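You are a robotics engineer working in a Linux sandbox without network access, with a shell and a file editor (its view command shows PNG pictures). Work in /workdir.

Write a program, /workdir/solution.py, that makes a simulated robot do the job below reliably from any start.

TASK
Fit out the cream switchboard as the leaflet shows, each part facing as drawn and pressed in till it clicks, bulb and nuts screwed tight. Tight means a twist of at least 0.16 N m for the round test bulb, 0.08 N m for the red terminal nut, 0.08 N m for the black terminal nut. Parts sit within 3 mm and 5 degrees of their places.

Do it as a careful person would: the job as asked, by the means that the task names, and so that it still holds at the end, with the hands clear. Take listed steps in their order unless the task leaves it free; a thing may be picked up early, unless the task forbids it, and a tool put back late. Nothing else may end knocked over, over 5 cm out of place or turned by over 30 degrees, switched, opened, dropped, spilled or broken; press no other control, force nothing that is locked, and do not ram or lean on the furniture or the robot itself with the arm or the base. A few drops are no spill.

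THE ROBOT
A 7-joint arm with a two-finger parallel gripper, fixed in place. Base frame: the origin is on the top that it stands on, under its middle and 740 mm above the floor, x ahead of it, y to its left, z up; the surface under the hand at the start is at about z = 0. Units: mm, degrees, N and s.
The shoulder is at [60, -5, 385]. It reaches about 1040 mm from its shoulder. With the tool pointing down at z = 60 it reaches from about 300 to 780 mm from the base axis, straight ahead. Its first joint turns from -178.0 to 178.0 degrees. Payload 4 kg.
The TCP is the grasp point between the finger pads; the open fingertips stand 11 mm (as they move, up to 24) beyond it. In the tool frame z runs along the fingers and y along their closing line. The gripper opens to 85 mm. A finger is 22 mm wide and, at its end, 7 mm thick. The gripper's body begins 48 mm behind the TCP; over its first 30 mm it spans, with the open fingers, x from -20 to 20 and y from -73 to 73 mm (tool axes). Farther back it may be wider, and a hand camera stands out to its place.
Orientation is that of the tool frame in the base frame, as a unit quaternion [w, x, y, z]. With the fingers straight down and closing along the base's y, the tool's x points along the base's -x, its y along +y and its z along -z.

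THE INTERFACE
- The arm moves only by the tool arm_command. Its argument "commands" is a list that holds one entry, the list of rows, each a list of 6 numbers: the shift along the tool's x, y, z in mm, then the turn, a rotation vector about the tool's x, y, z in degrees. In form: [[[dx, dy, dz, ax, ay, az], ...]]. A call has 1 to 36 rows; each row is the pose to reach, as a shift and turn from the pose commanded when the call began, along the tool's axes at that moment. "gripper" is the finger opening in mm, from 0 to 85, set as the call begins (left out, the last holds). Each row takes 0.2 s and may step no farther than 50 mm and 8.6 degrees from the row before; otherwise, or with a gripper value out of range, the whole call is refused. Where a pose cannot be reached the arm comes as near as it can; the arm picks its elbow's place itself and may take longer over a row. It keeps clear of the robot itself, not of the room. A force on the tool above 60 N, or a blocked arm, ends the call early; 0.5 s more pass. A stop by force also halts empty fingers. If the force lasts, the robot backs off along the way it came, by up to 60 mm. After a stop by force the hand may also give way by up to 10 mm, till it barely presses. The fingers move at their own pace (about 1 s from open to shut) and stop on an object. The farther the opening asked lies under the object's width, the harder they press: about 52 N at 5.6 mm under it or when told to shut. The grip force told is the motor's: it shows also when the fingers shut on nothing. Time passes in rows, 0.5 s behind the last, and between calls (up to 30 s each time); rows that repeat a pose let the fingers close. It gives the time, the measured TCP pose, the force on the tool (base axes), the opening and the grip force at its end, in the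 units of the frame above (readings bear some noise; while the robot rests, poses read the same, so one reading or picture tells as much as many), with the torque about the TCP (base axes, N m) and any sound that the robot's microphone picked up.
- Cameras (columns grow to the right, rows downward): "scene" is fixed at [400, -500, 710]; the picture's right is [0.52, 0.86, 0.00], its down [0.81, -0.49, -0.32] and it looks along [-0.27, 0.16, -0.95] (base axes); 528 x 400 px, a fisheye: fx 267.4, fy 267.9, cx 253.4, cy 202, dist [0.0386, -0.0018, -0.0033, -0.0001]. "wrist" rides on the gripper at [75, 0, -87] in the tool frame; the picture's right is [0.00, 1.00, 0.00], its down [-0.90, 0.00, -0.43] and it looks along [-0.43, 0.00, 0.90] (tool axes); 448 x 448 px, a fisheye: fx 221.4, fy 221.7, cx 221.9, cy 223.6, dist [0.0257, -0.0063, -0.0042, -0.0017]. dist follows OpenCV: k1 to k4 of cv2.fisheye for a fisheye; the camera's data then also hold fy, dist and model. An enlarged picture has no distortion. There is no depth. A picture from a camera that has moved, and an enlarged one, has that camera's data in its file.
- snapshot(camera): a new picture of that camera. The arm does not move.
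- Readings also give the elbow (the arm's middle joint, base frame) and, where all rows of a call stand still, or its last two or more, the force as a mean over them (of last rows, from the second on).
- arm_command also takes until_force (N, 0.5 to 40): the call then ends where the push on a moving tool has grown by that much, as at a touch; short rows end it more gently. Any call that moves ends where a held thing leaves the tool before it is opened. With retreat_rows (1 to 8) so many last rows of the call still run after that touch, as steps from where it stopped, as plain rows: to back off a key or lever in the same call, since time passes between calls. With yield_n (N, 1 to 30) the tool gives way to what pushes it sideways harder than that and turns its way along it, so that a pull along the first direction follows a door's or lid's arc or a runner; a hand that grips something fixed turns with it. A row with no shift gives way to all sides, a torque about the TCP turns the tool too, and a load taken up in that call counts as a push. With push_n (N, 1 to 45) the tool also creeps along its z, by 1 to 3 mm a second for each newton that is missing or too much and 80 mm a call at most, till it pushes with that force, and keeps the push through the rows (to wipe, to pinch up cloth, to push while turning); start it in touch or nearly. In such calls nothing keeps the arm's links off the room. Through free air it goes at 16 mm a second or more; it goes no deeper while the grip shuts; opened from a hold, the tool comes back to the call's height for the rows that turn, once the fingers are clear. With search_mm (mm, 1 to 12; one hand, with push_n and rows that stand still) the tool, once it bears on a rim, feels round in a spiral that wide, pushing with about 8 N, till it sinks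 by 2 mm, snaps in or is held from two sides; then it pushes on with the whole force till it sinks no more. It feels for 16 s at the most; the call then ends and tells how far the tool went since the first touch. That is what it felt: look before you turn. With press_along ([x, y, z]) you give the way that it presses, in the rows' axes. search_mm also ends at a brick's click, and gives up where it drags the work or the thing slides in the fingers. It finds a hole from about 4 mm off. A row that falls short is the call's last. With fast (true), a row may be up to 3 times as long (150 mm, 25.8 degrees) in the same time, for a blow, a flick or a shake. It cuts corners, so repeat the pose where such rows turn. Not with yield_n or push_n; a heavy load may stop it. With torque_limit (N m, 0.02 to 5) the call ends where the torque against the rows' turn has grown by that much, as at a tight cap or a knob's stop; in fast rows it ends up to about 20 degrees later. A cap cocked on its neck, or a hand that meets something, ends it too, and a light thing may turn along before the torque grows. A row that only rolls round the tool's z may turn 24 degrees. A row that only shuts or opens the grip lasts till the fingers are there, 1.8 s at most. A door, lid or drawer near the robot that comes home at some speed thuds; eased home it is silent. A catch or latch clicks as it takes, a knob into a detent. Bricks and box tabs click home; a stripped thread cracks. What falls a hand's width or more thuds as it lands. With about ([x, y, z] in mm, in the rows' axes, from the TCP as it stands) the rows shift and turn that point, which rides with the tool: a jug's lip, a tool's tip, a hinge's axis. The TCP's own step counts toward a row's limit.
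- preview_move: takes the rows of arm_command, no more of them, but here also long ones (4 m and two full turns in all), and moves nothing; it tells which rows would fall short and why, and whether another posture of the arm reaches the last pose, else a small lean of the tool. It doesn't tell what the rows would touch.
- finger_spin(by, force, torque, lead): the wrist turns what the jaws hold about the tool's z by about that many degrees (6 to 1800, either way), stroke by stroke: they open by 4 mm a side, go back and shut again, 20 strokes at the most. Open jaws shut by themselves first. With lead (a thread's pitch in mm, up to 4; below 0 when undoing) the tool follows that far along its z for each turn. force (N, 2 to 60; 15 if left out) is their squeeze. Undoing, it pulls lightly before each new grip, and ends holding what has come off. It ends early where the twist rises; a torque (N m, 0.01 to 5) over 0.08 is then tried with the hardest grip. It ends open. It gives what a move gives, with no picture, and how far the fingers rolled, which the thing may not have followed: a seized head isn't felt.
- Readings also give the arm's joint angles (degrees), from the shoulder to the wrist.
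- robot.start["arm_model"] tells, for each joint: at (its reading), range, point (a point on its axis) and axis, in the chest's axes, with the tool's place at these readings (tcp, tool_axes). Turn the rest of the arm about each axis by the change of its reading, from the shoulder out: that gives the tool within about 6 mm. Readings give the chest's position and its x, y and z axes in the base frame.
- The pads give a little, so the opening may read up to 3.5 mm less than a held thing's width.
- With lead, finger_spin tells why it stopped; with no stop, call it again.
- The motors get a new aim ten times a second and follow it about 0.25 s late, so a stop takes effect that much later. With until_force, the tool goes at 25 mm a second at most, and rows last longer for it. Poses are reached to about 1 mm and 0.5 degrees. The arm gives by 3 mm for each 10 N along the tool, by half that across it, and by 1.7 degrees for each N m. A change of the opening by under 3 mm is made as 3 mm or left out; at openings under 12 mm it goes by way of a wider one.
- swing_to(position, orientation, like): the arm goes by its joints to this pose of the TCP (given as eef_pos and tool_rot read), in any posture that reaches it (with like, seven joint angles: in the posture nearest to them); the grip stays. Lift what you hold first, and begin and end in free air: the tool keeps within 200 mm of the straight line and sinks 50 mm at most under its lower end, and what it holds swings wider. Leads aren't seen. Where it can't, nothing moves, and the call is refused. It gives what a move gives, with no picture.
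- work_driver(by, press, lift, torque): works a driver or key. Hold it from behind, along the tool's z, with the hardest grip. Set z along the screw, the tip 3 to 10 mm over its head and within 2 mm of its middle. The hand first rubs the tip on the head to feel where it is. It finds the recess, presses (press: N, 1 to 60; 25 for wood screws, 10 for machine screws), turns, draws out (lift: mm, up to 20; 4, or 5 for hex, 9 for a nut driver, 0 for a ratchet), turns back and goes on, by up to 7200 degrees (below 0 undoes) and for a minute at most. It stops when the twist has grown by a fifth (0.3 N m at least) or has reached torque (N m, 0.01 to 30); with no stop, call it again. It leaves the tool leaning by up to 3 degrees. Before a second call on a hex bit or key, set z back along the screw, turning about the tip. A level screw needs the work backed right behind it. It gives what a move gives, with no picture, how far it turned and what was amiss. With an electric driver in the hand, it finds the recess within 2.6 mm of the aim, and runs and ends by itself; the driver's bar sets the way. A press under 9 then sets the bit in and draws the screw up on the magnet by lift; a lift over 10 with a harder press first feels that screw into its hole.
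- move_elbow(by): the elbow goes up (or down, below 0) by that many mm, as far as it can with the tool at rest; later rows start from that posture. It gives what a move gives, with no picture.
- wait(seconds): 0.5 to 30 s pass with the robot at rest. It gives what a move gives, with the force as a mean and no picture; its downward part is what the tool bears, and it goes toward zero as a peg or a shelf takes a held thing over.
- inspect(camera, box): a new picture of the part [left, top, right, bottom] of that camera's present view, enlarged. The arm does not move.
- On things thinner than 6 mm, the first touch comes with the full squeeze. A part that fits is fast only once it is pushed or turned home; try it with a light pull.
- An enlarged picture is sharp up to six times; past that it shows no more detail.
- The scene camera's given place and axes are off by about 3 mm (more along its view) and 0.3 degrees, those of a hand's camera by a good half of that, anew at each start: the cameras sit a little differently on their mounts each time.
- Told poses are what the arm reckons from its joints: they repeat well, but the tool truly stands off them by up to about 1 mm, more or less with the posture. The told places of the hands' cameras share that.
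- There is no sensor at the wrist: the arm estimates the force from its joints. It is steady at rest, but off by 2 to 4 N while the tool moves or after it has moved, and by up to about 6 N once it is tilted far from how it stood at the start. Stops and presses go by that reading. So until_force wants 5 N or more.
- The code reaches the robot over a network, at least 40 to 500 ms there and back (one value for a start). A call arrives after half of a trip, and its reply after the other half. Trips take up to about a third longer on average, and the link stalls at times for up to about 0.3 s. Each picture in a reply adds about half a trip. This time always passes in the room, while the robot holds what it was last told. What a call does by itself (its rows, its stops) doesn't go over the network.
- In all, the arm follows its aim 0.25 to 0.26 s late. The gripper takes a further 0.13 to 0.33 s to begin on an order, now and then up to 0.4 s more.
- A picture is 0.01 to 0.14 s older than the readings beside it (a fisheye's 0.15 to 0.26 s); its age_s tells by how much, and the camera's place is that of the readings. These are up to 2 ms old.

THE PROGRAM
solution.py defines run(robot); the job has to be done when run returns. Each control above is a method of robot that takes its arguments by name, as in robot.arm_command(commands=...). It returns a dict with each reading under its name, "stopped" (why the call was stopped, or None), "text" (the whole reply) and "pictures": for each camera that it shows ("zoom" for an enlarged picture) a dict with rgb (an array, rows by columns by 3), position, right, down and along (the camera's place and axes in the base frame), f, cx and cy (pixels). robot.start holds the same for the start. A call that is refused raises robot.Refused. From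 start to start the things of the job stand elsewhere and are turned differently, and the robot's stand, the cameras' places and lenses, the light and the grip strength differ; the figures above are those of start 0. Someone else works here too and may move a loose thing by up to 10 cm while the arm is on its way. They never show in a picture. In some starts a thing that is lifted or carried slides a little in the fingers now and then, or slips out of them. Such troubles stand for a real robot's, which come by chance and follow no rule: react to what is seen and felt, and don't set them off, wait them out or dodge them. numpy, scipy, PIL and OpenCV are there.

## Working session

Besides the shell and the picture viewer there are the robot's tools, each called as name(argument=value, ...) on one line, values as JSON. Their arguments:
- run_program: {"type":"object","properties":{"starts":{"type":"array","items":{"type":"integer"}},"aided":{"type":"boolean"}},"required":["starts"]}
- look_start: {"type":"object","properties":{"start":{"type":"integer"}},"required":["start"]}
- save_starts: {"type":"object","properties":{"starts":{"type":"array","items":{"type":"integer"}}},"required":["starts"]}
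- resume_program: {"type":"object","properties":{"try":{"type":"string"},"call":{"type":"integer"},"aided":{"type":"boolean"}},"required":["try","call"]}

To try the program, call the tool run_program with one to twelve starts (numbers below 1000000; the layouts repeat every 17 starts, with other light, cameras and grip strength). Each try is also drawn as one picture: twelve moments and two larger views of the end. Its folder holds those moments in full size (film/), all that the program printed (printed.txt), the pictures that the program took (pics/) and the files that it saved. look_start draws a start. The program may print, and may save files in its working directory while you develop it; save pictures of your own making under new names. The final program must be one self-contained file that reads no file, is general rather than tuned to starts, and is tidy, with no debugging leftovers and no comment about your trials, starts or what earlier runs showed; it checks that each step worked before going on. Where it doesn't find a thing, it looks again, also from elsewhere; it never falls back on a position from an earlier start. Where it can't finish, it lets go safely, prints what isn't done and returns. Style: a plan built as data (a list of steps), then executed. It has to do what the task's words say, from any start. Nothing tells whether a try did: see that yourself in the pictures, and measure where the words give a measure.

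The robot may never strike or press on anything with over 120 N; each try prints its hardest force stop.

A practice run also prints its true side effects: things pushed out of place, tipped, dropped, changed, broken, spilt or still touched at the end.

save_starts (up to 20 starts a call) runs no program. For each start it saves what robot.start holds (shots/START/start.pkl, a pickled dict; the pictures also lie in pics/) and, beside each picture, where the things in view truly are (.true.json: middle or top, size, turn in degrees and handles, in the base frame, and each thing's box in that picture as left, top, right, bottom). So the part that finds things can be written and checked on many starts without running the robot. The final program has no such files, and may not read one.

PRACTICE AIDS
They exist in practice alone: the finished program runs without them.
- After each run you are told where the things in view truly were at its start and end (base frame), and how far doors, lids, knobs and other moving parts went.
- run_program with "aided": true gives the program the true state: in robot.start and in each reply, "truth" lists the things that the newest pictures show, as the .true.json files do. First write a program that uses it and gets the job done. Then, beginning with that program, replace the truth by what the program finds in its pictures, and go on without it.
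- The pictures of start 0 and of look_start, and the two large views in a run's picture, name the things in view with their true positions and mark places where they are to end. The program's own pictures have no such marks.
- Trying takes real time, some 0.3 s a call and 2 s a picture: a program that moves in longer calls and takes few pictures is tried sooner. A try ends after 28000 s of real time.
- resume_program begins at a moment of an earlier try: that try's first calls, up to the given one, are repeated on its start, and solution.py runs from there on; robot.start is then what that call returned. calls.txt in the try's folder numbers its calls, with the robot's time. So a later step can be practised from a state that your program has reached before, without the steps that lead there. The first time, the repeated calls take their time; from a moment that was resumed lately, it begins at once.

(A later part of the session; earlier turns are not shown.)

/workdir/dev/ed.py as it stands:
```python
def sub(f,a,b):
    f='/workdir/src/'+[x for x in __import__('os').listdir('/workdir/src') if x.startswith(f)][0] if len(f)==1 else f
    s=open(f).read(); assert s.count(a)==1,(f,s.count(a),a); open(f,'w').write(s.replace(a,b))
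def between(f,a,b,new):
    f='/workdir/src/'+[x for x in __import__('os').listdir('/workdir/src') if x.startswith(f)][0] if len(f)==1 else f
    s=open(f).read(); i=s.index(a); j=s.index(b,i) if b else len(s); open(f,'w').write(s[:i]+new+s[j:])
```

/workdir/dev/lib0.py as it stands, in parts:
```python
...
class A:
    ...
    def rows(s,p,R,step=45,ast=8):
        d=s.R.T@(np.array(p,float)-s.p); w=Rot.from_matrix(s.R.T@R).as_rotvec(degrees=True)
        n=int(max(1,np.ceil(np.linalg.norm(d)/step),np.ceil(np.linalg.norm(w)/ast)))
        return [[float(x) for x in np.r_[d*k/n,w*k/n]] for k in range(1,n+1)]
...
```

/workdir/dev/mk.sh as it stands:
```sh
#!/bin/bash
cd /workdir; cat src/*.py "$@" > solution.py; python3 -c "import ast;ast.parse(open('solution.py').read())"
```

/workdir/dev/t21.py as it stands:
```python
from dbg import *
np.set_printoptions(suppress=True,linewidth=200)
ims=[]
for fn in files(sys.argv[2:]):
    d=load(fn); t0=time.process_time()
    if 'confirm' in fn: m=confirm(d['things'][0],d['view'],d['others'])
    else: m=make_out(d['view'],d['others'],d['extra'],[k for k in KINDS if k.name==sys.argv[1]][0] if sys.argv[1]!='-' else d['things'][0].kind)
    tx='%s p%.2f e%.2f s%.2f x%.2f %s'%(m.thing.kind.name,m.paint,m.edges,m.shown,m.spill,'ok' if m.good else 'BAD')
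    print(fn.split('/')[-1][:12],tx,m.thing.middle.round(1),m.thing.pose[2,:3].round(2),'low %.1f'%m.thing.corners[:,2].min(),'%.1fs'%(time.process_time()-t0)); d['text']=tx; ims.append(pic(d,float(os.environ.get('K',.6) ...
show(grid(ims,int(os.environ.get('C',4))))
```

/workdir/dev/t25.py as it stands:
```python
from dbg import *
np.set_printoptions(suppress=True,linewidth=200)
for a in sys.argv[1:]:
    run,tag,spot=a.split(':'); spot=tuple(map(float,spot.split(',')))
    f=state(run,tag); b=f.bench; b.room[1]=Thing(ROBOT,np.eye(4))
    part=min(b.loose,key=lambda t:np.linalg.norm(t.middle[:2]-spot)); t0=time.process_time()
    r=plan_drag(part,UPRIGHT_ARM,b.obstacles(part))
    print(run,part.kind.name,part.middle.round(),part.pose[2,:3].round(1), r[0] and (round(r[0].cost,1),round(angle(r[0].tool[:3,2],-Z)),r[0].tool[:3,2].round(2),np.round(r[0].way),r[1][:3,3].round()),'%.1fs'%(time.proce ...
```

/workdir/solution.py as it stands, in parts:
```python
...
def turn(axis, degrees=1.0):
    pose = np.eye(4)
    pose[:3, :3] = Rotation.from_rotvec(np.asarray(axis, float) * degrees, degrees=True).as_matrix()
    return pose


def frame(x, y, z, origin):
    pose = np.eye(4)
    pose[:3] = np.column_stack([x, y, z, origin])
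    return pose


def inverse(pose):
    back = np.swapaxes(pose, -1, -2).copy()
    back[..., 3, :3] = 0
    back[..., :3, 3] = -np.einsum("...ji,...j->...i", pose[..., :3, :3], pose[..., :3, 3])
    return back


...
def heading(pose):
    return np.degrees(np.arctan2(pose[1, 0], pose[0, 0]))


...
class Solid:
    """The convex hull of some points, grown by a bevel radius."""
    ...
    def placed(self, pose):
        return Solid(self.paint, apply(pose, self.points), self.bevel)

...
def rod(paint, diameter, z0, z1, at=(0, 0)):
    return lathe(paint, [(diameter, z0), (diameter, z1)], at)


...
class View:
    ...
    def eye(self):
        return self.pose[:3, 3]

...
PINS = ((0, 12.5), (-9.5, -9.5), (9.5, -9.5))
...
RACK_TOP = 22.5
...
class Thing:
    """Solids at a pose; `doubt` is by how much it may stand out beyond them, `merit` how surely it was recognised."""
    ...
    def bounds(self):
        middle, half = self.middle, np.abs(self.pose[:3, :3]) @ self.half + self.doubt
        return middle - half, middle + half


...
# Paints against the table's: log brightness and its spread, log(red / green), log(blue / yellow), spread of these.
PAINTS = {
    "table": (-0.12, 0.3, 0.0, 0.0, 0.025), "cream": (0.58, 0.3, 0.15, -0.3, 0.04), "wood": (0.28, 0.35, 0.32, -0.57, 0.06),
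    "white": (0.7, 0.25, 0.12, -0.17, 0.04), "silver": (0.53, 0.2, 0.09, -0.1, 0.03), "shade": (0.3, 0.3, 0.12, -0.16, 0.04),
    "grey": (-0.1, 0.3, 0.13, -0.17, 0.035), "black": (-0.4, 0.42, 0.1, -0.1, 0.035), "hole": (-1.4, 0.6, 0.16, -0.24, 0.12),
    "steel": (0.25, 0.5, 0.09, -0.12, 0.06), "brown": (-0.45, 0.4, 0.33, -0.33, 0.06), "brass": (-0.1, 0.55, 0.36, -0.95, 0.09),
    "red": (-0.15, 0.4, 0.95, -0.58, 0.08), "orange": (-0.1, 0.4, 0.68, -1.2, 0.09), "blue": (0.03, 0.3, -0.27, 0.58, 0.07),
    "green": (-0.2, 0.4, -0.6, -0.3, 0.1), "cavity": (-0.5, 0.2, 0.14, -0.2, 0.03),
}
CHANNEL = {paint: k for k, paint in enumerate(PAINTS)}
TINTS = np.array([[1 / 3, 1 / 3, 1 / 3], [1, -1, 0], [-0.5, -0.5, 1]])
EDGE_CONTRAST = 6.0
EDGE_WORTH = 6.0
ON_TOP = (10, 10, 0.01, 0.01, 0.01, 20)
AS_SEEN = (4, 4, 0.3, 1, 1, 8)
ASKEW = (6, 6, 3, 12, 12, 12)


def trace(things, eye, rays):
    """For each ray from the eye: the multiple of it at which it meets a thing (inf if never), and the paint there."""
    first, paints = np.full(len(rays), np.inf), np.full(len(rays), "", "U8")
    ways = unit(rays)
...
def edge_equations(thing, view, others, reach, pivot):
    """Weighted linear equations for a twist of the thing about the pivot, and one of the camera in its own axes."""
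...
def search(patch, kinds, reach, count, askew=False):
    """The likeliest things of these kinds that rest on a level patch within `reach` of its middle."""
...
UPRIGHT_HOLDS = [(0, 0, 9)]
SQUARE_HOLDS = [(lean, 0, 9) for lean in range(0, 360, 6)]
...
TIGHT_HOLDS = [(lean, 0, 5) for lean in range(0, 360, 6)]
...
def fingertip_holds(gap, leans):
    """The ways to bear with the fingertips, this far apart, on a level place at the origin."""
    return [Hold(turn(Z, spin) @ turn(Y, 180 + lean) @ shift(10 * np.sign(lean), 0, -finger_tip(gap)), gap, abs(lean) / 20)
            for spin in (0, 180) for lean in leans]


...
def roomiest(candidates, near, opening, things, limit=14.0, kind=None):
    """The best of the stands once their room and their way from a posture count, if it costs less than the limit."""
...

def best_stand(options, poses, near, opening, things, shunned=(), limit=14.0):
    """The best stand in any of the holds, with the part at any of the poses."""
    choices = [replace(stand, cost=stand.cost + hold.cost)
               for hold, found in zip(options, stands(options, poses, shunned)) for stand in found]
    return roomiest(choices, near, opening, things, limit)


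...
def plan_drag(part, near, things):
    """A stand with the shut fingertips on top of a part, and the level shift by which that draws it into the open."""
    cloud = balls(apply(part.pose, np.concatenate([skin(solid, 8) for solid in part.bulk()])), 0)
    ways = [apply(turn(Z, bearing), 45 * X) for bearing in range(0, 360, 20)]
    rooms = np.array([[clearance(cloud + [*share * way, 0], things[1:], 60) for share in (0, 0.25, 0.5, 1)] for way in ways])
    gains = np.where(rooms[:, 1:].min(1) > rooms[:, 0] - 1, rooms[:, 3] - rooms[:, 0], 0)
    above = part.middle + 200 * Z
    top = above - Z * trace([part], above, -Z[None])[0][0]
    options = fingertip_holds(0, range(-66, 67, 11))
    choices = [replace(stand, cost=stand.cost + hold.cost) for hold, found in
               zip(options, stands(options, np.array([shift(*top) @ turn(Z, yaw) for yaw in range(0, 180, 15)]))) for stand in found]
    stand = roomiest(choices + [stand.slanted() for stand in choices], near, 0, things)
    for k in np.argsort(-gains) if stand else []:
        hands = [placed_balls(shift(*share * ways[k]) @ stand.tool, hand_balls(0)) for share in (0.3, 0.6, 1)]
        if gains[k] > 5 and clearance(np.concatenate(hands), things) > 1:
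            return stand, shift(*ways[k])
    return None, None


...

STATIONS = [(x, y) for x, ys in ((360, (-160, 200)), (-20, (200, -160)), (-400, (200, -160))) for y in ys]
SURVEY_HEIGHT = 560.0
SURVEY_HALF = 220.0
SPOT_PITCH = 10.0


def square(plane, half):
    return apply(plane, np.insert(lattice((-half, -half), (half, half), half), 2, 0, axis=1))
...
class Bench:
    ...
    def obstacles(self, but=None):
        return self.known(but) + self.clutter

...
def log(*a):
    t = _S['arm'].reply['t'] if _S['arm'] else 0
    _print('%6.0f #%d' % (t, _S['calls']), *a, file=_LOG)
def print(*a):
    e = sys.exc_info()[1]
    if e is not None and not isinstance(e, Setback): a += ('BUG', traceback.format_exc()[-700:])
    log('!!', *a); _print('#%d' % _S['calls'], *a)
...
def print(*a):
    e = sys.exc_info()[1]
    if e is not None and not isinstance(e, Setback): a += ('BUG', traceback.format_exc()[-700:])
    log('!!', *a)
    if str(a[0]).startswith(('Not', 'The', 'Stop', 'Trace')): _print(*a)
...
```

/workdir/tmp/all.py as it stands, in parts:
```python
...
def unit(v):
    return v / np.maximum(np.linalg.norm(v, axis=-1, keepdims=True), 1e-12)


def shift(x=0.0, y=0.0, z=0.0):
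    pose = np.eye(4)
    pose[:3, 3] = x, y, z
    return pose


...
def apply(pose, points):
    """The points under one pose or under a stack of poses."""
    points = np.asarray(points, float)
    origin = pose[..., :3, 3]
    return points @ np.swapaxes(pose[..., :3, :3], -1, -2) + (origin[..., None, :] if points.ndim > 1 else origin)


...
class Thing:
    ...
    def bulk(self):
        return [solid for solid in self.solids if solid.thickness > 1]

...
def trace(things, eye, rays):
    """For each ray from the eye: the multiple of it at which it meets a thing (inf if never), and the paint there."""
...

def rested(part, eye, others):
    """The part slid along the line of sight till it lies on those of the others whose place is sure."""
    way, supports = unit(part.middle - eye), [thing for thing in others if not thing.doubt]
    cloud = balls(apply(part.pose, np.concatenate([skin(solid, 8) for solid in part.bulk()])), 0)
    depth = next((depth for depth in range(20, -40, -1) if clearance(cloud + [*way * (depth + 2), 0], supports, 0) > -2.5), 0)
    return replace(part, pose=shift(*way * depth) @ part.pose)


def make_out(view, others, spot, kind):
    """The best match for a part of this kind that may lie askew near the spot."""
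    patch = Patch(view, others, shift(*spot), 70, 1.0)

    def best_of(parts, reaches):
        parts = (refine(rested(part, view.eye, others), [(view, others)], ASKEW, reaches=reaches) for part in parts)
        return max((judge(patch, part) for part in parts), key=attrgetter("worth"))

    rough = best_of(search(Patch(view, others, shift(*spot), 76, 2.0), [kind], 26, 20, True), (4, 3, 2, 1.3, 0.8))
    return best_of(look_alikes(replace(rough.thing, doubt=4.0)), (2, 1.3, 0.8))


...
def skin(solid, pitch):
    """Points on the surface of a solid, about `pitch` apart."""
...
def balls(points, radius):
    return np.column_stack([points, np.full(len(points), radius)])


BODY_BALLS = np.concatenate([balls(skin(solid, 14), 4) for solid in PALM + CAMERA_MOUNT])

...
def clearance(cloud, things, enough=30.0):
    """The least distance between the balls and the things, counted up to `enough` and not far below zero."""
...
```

View /workdir/tmp/a.png

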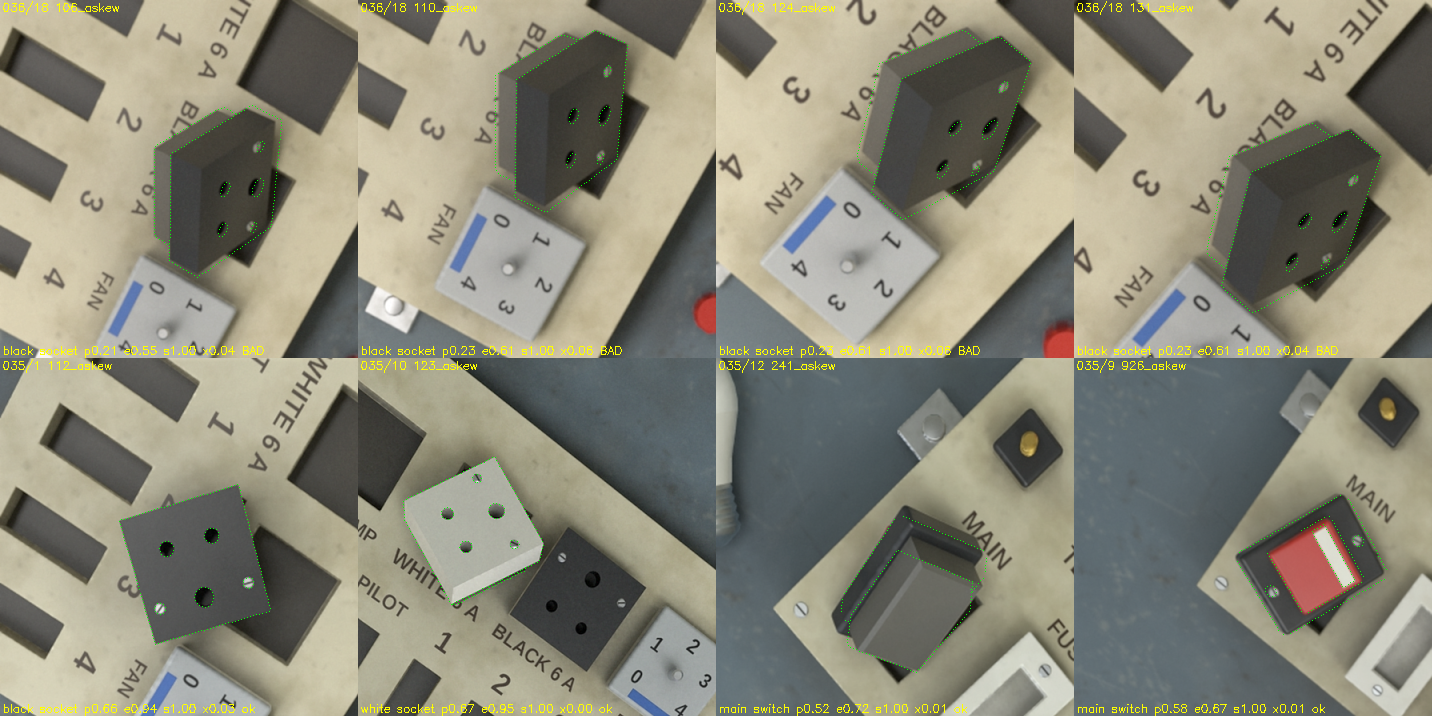

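```bash
cd /workdir/dev && export OMP_NUM_THREADS=1 OPENBLAS_NUM_THREADS=1; python3 - <<'E'
from ed import *
between('c','def rested(part','def make_out','''def rested(part, eye, others):
    """The part slid along the line of sight till it lies on those of the others whose place is sure, or in a cut-out."""
    way, supports, cloud = unit(part.middle - eye), [thing for thing in others if not thing.doubt], skin_balls(part)
    cloud[trace(supports, eye, cloud[:, :3] - eye)[1] == "cavity", :3] -= 25 * way
    free = (depth for depth in range(25, -40, -1) if clearance(cloud + [*way * (depth + 2), 0], supports, 0) > -2.5)
    return replace(part, pose=shift(*way * next(free, 0)) @ part.pose)


''')
sub('d','''    cloud = balls(apply(part.pose, np.concatenate([skin(solid, 8) for solid in part.bulk()])), 0)
    ways =''','''    cloud = skin_balls(part)
    ways =''')
sub('d','''BODY_BALLS =''','''def skin_balls(thing):
    return balls(apply(thing.pose, np.concatenate([skin(solid, 6) for solid in thing.bulk()])), 0)


BODY_BALLS =''')
E
K=.8 python3 t21.py - 036/18:106,110,124,131 035/1:112 035/10:123 035/12:241,247 035/9:926;  python3 t21.py "fan regulator" 035/9:924; echo "true z: 60 x4, 60, 60, 58, 58, 60, 58"
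```

```text
106_askew.pk black socket p0.27 e0.95 s1.00 x0.05 ok [346.7 -74.6  59.9] [-0.54 -0.68  0.5 ] low 27.8 3.0s
110_askew.pk black socket p0.27 e0.94 s1.00 x0.06 ok [346.7 -74.6  60.3] [-0.54 -0.68  0.51] low 28.1 2.7s
124_askew.pk black socket p0.22 e0.47 s1.00 x0.06 BAD [345.6 -77.8  65.6] [-0.38 -0.75  0.54] low 34.7 2.7s
131_askew.pk black socket p0.26 e0.90 s1.00 x0.05 ok [346.9 -75.   59.9] [-0.53 -0.68  0.5 ] low 27.8 2.6s
112_askew.pk black socket p0.66 e0.94 s1.00 x0.03 ok [326.  -64.7  60.8] [-0. -0.  1.] low 45.4 2.7s
123_askew.pk white socket p0.69 e0.98 s1.00 x0.00 ok [302.2 152.6  61.8] [ 0.36 -0.23  0.9 ] low 36.3 3.0s
241_askew.pk main switch p0.50 e0.94 s1.00 x0.01 ok [349.8  41.9  56. ] [ 0.61  0.47 -0.64] low 28.5 2.5s
247_askew.pk main switch p0.49 e0.94 s1.00 x0.02 ok [349.8  42.2  56.1] [ 0.62  0.47 -0.63] low 28.6 2.2s
926_askew.pk main switch p0.59 e0.86 s1.00 x0.01 ok [347.   42.6  58.2] [-0.33 -0.24  0.91] low 34.4 2.3s
924_askew.pk fan regulator p0.59 e0.65 s1.00 x0.01 ok [ 239.5 -201.5   65.8] [0.11 0.23 0.97] low 41.3 2.6s
true z: 60 x4, 60, 60, 58, 58, 60, 58
```

```bash
cd /workdir/dev && export OMP_NUM_THREADS=1 OPENBLAS_NUM_THREADS=1; python3 - <<'E'
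import glob,re
for f in sorted(glob.glob('/workdir/runs/03[456]_*/log.txt')):
    L=open(f).read().split('\n')
    for i,l in enumerate(L):
        if '!! fingertips' in l or 'screw anew' in l:
            out=[]
            for m in L[i+1:i+40]:
                if 'push_n' in m: out.append(re.search(r"push_n': (\d+)",m).group(1)+('snap' if 'snap' in m else ''))
                if 'finger_spin' in m: out.append('spin '+m[-120:])
                if '_seat' in m: out.append(m.split()[-3]+' h'+m.split()[-1]); break
                if '!!' in m: out.append(m[15:70]); break
            print(f.split('/')[-2],l.split('!!')[1],out)
E
cd ..; dev/mk.sh; awk 'length>128{print NR": "length}' solution.py | paste -sd' '; python3 -m pyflakes solution.py 2>&1 | head; python3 - <<'E'
import re,ast
s=open('/workdir/solution.py').read()
names=set(re.findall(r'^(?:def|class) (\w+)',s,re.M))|set(re.findall(r'^    def (\w+)',s,re.M))|set(re.findall(r'^([A-Z_]+) =',s,re.M))
print([n for n in names if len(re.findall(r'\b%s\b'%n,s))<2])
E
```

```text
034_start10  fingertips piano switch ['30snap', 'e0.91 h0.6']
034_start13  fingertips piano switch ['30', '45snap', 'e0.97 h0.3']
034_start13  fingertips fuse base ['30snap', 'e0.96 h-0.5']
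034_start8  fingertips piano switch ['30snap', 'e0.95 h0.3']
034_start9  fingertips fuse base ['30', '45snap', 'e0.95 h-0.4']
035_start10  fingertips black socket ['30', '45snap', 'e0.96 h0.7']
035_start14  fingertips piano switch ['30snap', 'e0.89 h0.3']
036_start18  fingertips white socket ['30snap', 'e0.97 h0.8']
036_start18  fingertips fuse base ['30', '45snap', 'e0.95 h-0.5']
036_start20  fingertips piano switch ['30snap', 'e0.96 h0.5']
036_start27  fingertips regulator knob ['30snap', 'e0.93 h0.0']
036_start32  fingertips fuse base ['30snap', 'e0.95 h-0.4']
307: 132 365: 131 369: 133 530: 135 624: 129 1083: 129 1163: 133 1445: 134 1446: 130 1478: 137 1560: 130 1601: 129 1672: 134 1835: 136 1836: 131
python3.13: No module named pyflakes
['run']
```

```bash
cd /workdir; awk 'length>125{print NR": "$0}' solution.py
```

```text
113:     return Solid(paint, [[at[0] + grow * d * np.cos(a), at[1] + grow * d * np.sin(a), z] for d, z in profile for a in around])
307:                                  *[lathe("brass", [(d, 0), (d, -13), (d - 2, -14)], at, 12) for d, at in zip((7, 4.6, 4.6), PINS)]])
364: LEAFLET = Kind("leaflet", [block("white", 420, 302, -2, 0, at=(0, 151)).placed(shift(z=4) @ turn(X, 60.3))], rests=[np.eye(4)])
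365: LEAFLET_STAND = [Solid("stand", [[x, y, z] for x in (-212, 212) for y, z in ((-2, 0), (-2, 4), (148, 268), (158, 268), (200, 0))])]
367:          rod("robot", 90, 72, 125, (-52, 170)), rod("robot", 46, 72, 900, (-52, 170)), rod("robot", 116, 680, 900, (-15, 155))]
369: WALLS = [block("wall", 4000, 400, -100, 2000, at=(0, 660)), *[block("wall", 400, 4000, -100, 2000, at=(x, 0)) for x in (-940, 1000)]]
437:     "steel": (0.25, 0.5, 0.09, -0.12, 0.06), "brown": (-0.45, 0.4, 0.33, -0.33, 0.06), "brass": (-0.1, 0.55, 0.36, -0.95, 0.09),
530:         answer = np.linalg.solve(rows.T * weights @ rows + np.diag(doubts ** -2.0), rows.T @ (weights * offsets) + prior / doubts ** 2)
543:         equations = [edge_equations(thing, view, others, reach, pivot + basis[:3, :3] @ twist[:3]) for view, others in sights]
576:         bounds = {paint: (BOARD_TOP, 35) for paint in PAINTS if paint != "hole"} | {"table": (0, 2.5), "wood": (RACK_TOP, 2.5)}
624:         layers = np.concatenate([stencil.paints, len(PAINTS) + np.round((stencil.normals + heading(pose)) / 45).astype(int) % 4])
1059:     """A cost for how near the hand and the arm come to things, and a part of this kind to the overhang, on the stand's way."""
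1083:     return [[Stand(tools[h, k], poses[k], joints[h, k, side], cost[h, k, side]) for k, side in np.argwhere(np.isfinite(cost[h]))]
1163:                zip(options, stands(options, np.array([shift(*top) @ turn(Z, yaw) for yaw in range(0, 180, 15)]))) for stand in found]
1178:         pull = np.linalg.solve(slopes.transpose(0, 2, 1) * freedom @ slopes + 0.2 * np.eye(3), (places - tips[:, 0])[..., None])
1212:     """Chains of postures to swing through, lowest first; near its two ends a chain may be as close to things as it is there."""
1336:             reply = self.call("swing_to", position=tool[:3, 3].tolist(), orientation=quaternion.tolist(), like=joints.tolist())
1445:         options = [Stand(tools[k], None, joints[k, side], effort[k, side] + costs[k]) for k, side in np.argwhere(np.isfinite(effort))]
1446:         stand = roomiest(options, self.arm.joints, 85, [replace(thing, doubt=thing.doubt + 25) for thing in self.obstacles()], 20)
1478:         for height, spin in ((SURVEY_HEIGHT, 0), (340, 0), (230, 0), (230, 90), (340, 90), (SURVEY_HEIGHT, 180), (340, 180), (340, 270)):
1536:             things[:] = [thing for thing in things if np.abs(apply(inverse(floor), thing.middle)[:2]).max() > SURVEY_HALF - 35
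1560:             peak = np.unravel_index(np.argmax((thickness >= 5) * (thickness + cv2.GaussianBlur(thickness, (0, 0), 2))), odd.shape)
1601:         cost = ((np.linalg.norm(spots[:, :2] - SHOULDER[:2], axis=1) - 420) / 130) ** 2 + 3 * (70 / np.minimum(margin, 110)) ** 2
1603:         cost += np.maximum(150 - headroom, 0) / 40 + np.maximum(np.degrees(np.arctan2(spots[:, 1], spots[:, 0])) - 70, 0) / 12
1672:         for styles, part in itertools.product([UPRIGHT_HOLDS] if kind.pitch else [SQUARE_HOLDS, TIGHT_HOLDS], filter(upright, parts)):
1835:         near = [part for part in bench.fitted.values() if support is bench.board and 1 < np.linalg.norm((part.pose - goal)[:, 3]) < 110]
1836:         whole = Thing(support.solids + [solid.placed(inverse(support.pose) @ part.pose) for part in near for solid in part.solids],
```

```bash
cd /workdir/dev; python3 - <<'E'
from ed import *
sub('a','''    return Solid(paint, [[at[0] + grow * d * np.cos(a), at[1] + grow * d * np.sin(a), z] for d, z in profile for a in around])
''','''    return Solid(paint, [[at[0] + grow * d * np.cos(a), at[1] + grow * d * np.sin(a), z]
                         for d, z in profile for a in around])
''')
sub('b','''(d - 2, -14)], at, 12) for d, at in zip((7, 4.6, 4.6), PINS)]])''','''(d - 2, -14)], at, 12)
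                                   for d, at in zip((7, 4.6, 4.6), PINS)]])''')
sub('b','''turn(X, 60.3))], rests=[np.eye(4)])''','''turn(X, 60.3))],
               rests=[np.eye(4)])''')
sub('b','''for x in (-212, 212) for y, z in''','''for x in (-212, 212)
                                 for y, z in''')
sub('b','''rod("robot", 46, 72, 900, (-52, 170)), rod("robot", 116''','''rod("robot", 46, 72, 900, (-52, 170)),
         rod("robot", 116''')
sub('b','''at=(0, 660)), *[block''','''at=(0, 660)),
         *[block''')
between('c','PAINTS = {','CHANNEL =','''PAINTS = {
    "table": (-0.12, 0.3, 0.0, 0.0, 0.025),
    "cream": (0.58, 0.3, 0.15, -0.3, 0.04),
    "wood": (0.28, 0.35, 0.32, -0.57, 0.06),
    "white": (0.7, 0.25, 0.12, -0.17, 0.04),
    "silver": (0.53, 0.2, 0.09, -0.1, 0.03),
    "shade": (0.3, 0.3, 0.12, -0.16, 0.04),
    "grey": (-0.1, 0.3, 0.13, -0.17, 0.035),
    "black": (-0.4, 0.42, 0.1, -0.1, 0.035),
    "cavity": (-0.5, 0.3, 0.14, -0.2, 0.035),
    "hole": (-1.4, 0.6, 0.16, -0.24, 0.12),
    "steel": (0.25, 0.5, 0.09, -0.12, 0.06),
    "brown": (-0.45, 0.4, 0.33, -0.33, 0.06),
    "brass": (-0.1, 0.55, 0.36, -0.95, 0.09),
    "red": (-0.15, 0.4, 0.95, -0.58, 0.08),
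    "orange": (-0.1, 0.4, 0.68, -1.2, 0.09),
    "blue": (0.03, 0.3, -0.27, 0.58, 0.07),
    "green": (-0.2, 0.4, -0.6, -0.3, 0.1),
}
''')
sub('c','''np.diag(doubts ** -2.0), rows.T @''','''np.diag(doubts ** -2.0),
                                 rows.T @''')
sub('c','''        equations = [edge_equations(thing, view, others, reach, pivot + basis[:3, :3] @ twist[:3]) for view, others in sights]
''','''        equations = [edge_equations(thing, *sight, reach, pivot + basis[:3, :3] @ twist[:3]) for sight in sights]
''')
sub('c','''if paint != "hole"} | {"table": (0, 2.5), "wood": (RACK_TOP, 2.5)}
''','''if paint != "hole"}
        bounds.update(table=(0, 2.5), wood=(RACK_TOP, 2.5))
''')
sub('c','''        layers = np.concatenate([stencil.paints, len(PAINTS) + np.round((stencil.normals + heading(pose)) / 45).astype(int) % 4])
''','''        directions = np.round((stencil.normals + heading(pose)) / 45).astype(int) % 4
        layers = np.concatenate([stencil.paints, len(PAINTS) + directions])
''')
sub('d','''"""A cost for how near the hand and the arm come to things, and a part of this kind to the overhang, on the stand's way."""''',
 '''"""A cost for how near hand and arm come to things, and a part of this kind to the overhang, on the stand's way."""''')
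sub('d','''cost[h, k, side]) for k, side in np.argwhere(np.isfinite(cost[h]))]
            for h in''','''cost[h, k, side])
             for k, side in np.argwhere(np.isfinite(cost[h]))] for h in''')
sub('d','''    options = fingertip_holds(0, range(-66, 67, 11))
    choices = [replace(stand, cost=stand.cost + hold.cost) for hold, found in
               zip(options, stands(options, np.array([shift(*top) @ turn(Z, yaw) for yaw in range(0, 180, 15)]))) for stand in found]
''','''    places = np.array([shift(*top) @ turn(Z, yaw) for yaw in range(0, 180, 15)])
    choices = all_stands(fingertip_holds(0, range(-66, 67, 11)), places)
''')
sub('d','''def best_stand(options, poses, near, opening, things, shunned=(), limit=14.0):
    """The best stand in any of the holds, with the part at any of the poses."""
    choices = [replace(stand, cost=stand.cost + hold.cost)
               for hold, found in zip(options, stands(options, poses, shunned)) for stand in found]
    return roomiest(choices, near, opening, things, limit)
''','''def all_stands(options, poses, shunned=()):
    """The stands of all holds in one list, each with the cost of its hold added."""
    return [replace(stand, cost=stand.cost + hold.cost)
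            for hold, found in zip(options, stands(options, poses, shunned)) for stand in found]


def best_stand(options, poses, near, opening, things, shunned=(), limit=14.0):
    """The best stand in any of the holds, with the part at any of the poses."""
    return roomiest(all_stands(options, poses, shunned), near, opening, things, limit)
''')
sub('d','''+ 0.2 * np.eye(3), (places''','''+ 0.2 * np.eye(3),
                               (places''')
sub('d','''"""Chains of postures to swing through, lowest first; near its two ends a chain may be as close to things as it is there."""''',
 '''"""Chains of postures to swing through, lowest first; near its ends a chain may be as close to things as there."""''')
sub('e','''orientation=quaternion.tolist(), like=''','''orientation=quaternion.tolist(),
                              like=''')
sub('f','''effort[k, side] + costs[k]) for k, side in np.argwhere(np.isfinite(effort))]
        stand = roomiest(options, self.arm.joints, 85, [replace(thing, doubt=thing.doubt + 25) for thing in self.obstacles()], 20)
''','''effort[k, side] + costs[k])
                   for k, side in np.argwhere(np.isfinite(effort))]
        padded = [replace(thing, doubt=thing.doubt + 25) for thing in self.obstacles()]
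        stand = roomiest(options, self.arm.joints, 85, padded, 20)
''')
sub('f','''        for height, spin in ((SURVEY_HEIGHT, 0), (340, 0), (230, 0), (230, 90), (340, 90), (SURVEY_HEIGHT, 180), (340, 180), (340, 270)):
''','''        for height, spin in CALIBRATION_VIEWS:
''')
sub('f','''SPOT_PITCH = 10.0
''','''SPOT_PITCH = 10.0
CALIBRATION_VIEWS = [(SURVEY_HEIGHT, 0), (340, 0), (230, 0), (230, 90), (340, 90),
                     (SURVEY_HEIGHT, 180), (340, 180), (340, 270)]
''')
sub('f','''STATIONS = [''','''# Places to look down on, in the board frame.
STATIONS = [''')
sub('f','''            things[:] = [thing for thing in things if np.abs(apply(inverse(floor), thing.middle)[:2]).max() > SURVEY_HALF - 35
''','''            things[:] = [thing for thing in things
                         if np.abs(apply(inverse(floor), thing.middle)[:2]).max() > SURVEY_HALF - 35
''')
sub('f','''            peak = np.unravel_index(np.argmax((thickness >= 5) * (thickness + cv2.GaussianBlur(thickness, (0, 0), 2))), odd.shape)
''','''            bulk = (thickness >= 5) * (thickness + cv2.GaussianBlur(thickness, (0, 0), 2))
            peak = np.unravel_index(bulk.argmax(), odd.shape)
''')
sub('f','''- 420) / 130) ** 2 + 3 * (70 / np.minimum(margin, 110)) ** 2
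''','''- 420) / 130) ** 2
        cost += 3 * (70 / np.minimum(margin, 110)) ** 2 + np.maximum(150 - headroom, 0) / 40
''')
sub('f','''        cost += np.maximum(150 - headroom, 0) / 40 + np.maximum(np.degrees''','''        cost += np.maximum(np.degrees''')
sub('g','''        for styles, part in itertools.product([UPRIGHT_HOLDS] if kind.pitch else [SQUARE_HOLDS, TIGHT_HOLDS], filter(upright, parts)):
''','''        seat_holds = [UPRIGHT_HOLDS] if kind.pitch else [SQUARE_HOLDS, TIGHT_HOLDS]
        for styles, part in itertools.product(seat_holds, filter(upright, parts)):
''')
sub('g','''        near = [part for part in bench.fitted.values() if support is bench.board and 1 < np.linalg.norm((part.pose - goal)[:, 3]) < 110]
        whole = Thing(support.solids + [solid.placed(inverse(support.pose) @ part.pose) for part in near for solid in part.solids],
                      support.pose)
''','''        near = [part for part in bench.fitted.values()
                if support is bench.board and 1 < np.linalg.norm((part.pose - goal)[:, 3]) < 110]
        solids = [solid.placed(inverse(support.pose) @ part.pose) for part in near for solid in part.solids]
        whole = Thing(support.solids + solids, support.pose)
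''')
E
cd ..; dev/mk.sh; awk 'length>125{print NR": "$0}' solution.py; cd dev;  export OMP_NUM_THREADS=1 OPENBLAS_NUM_THREADS=1; python3 t25.py 035/1:18:197,-26; python3 t21.py - 036/18:106; cd ..; dev/mk.sh dev/log.py; cp -r src tmp/src_037
```

```text
035/1 piano switch [195. -26.  12.] [ 1. -0.  0.] (np.float64(4.0), 44, array([-0.18, -0.67, -0.72]), array([ 0.,  0., 60.]), array([-8., 44.,  0.])) 0.2s
106_askew.pk black socket p0.27 e0.95 s1.00 x0.05 ok [346.7 -74.6  59.9] [-0.54 -0.68  0.5 ] low 27.8 2.9s
```

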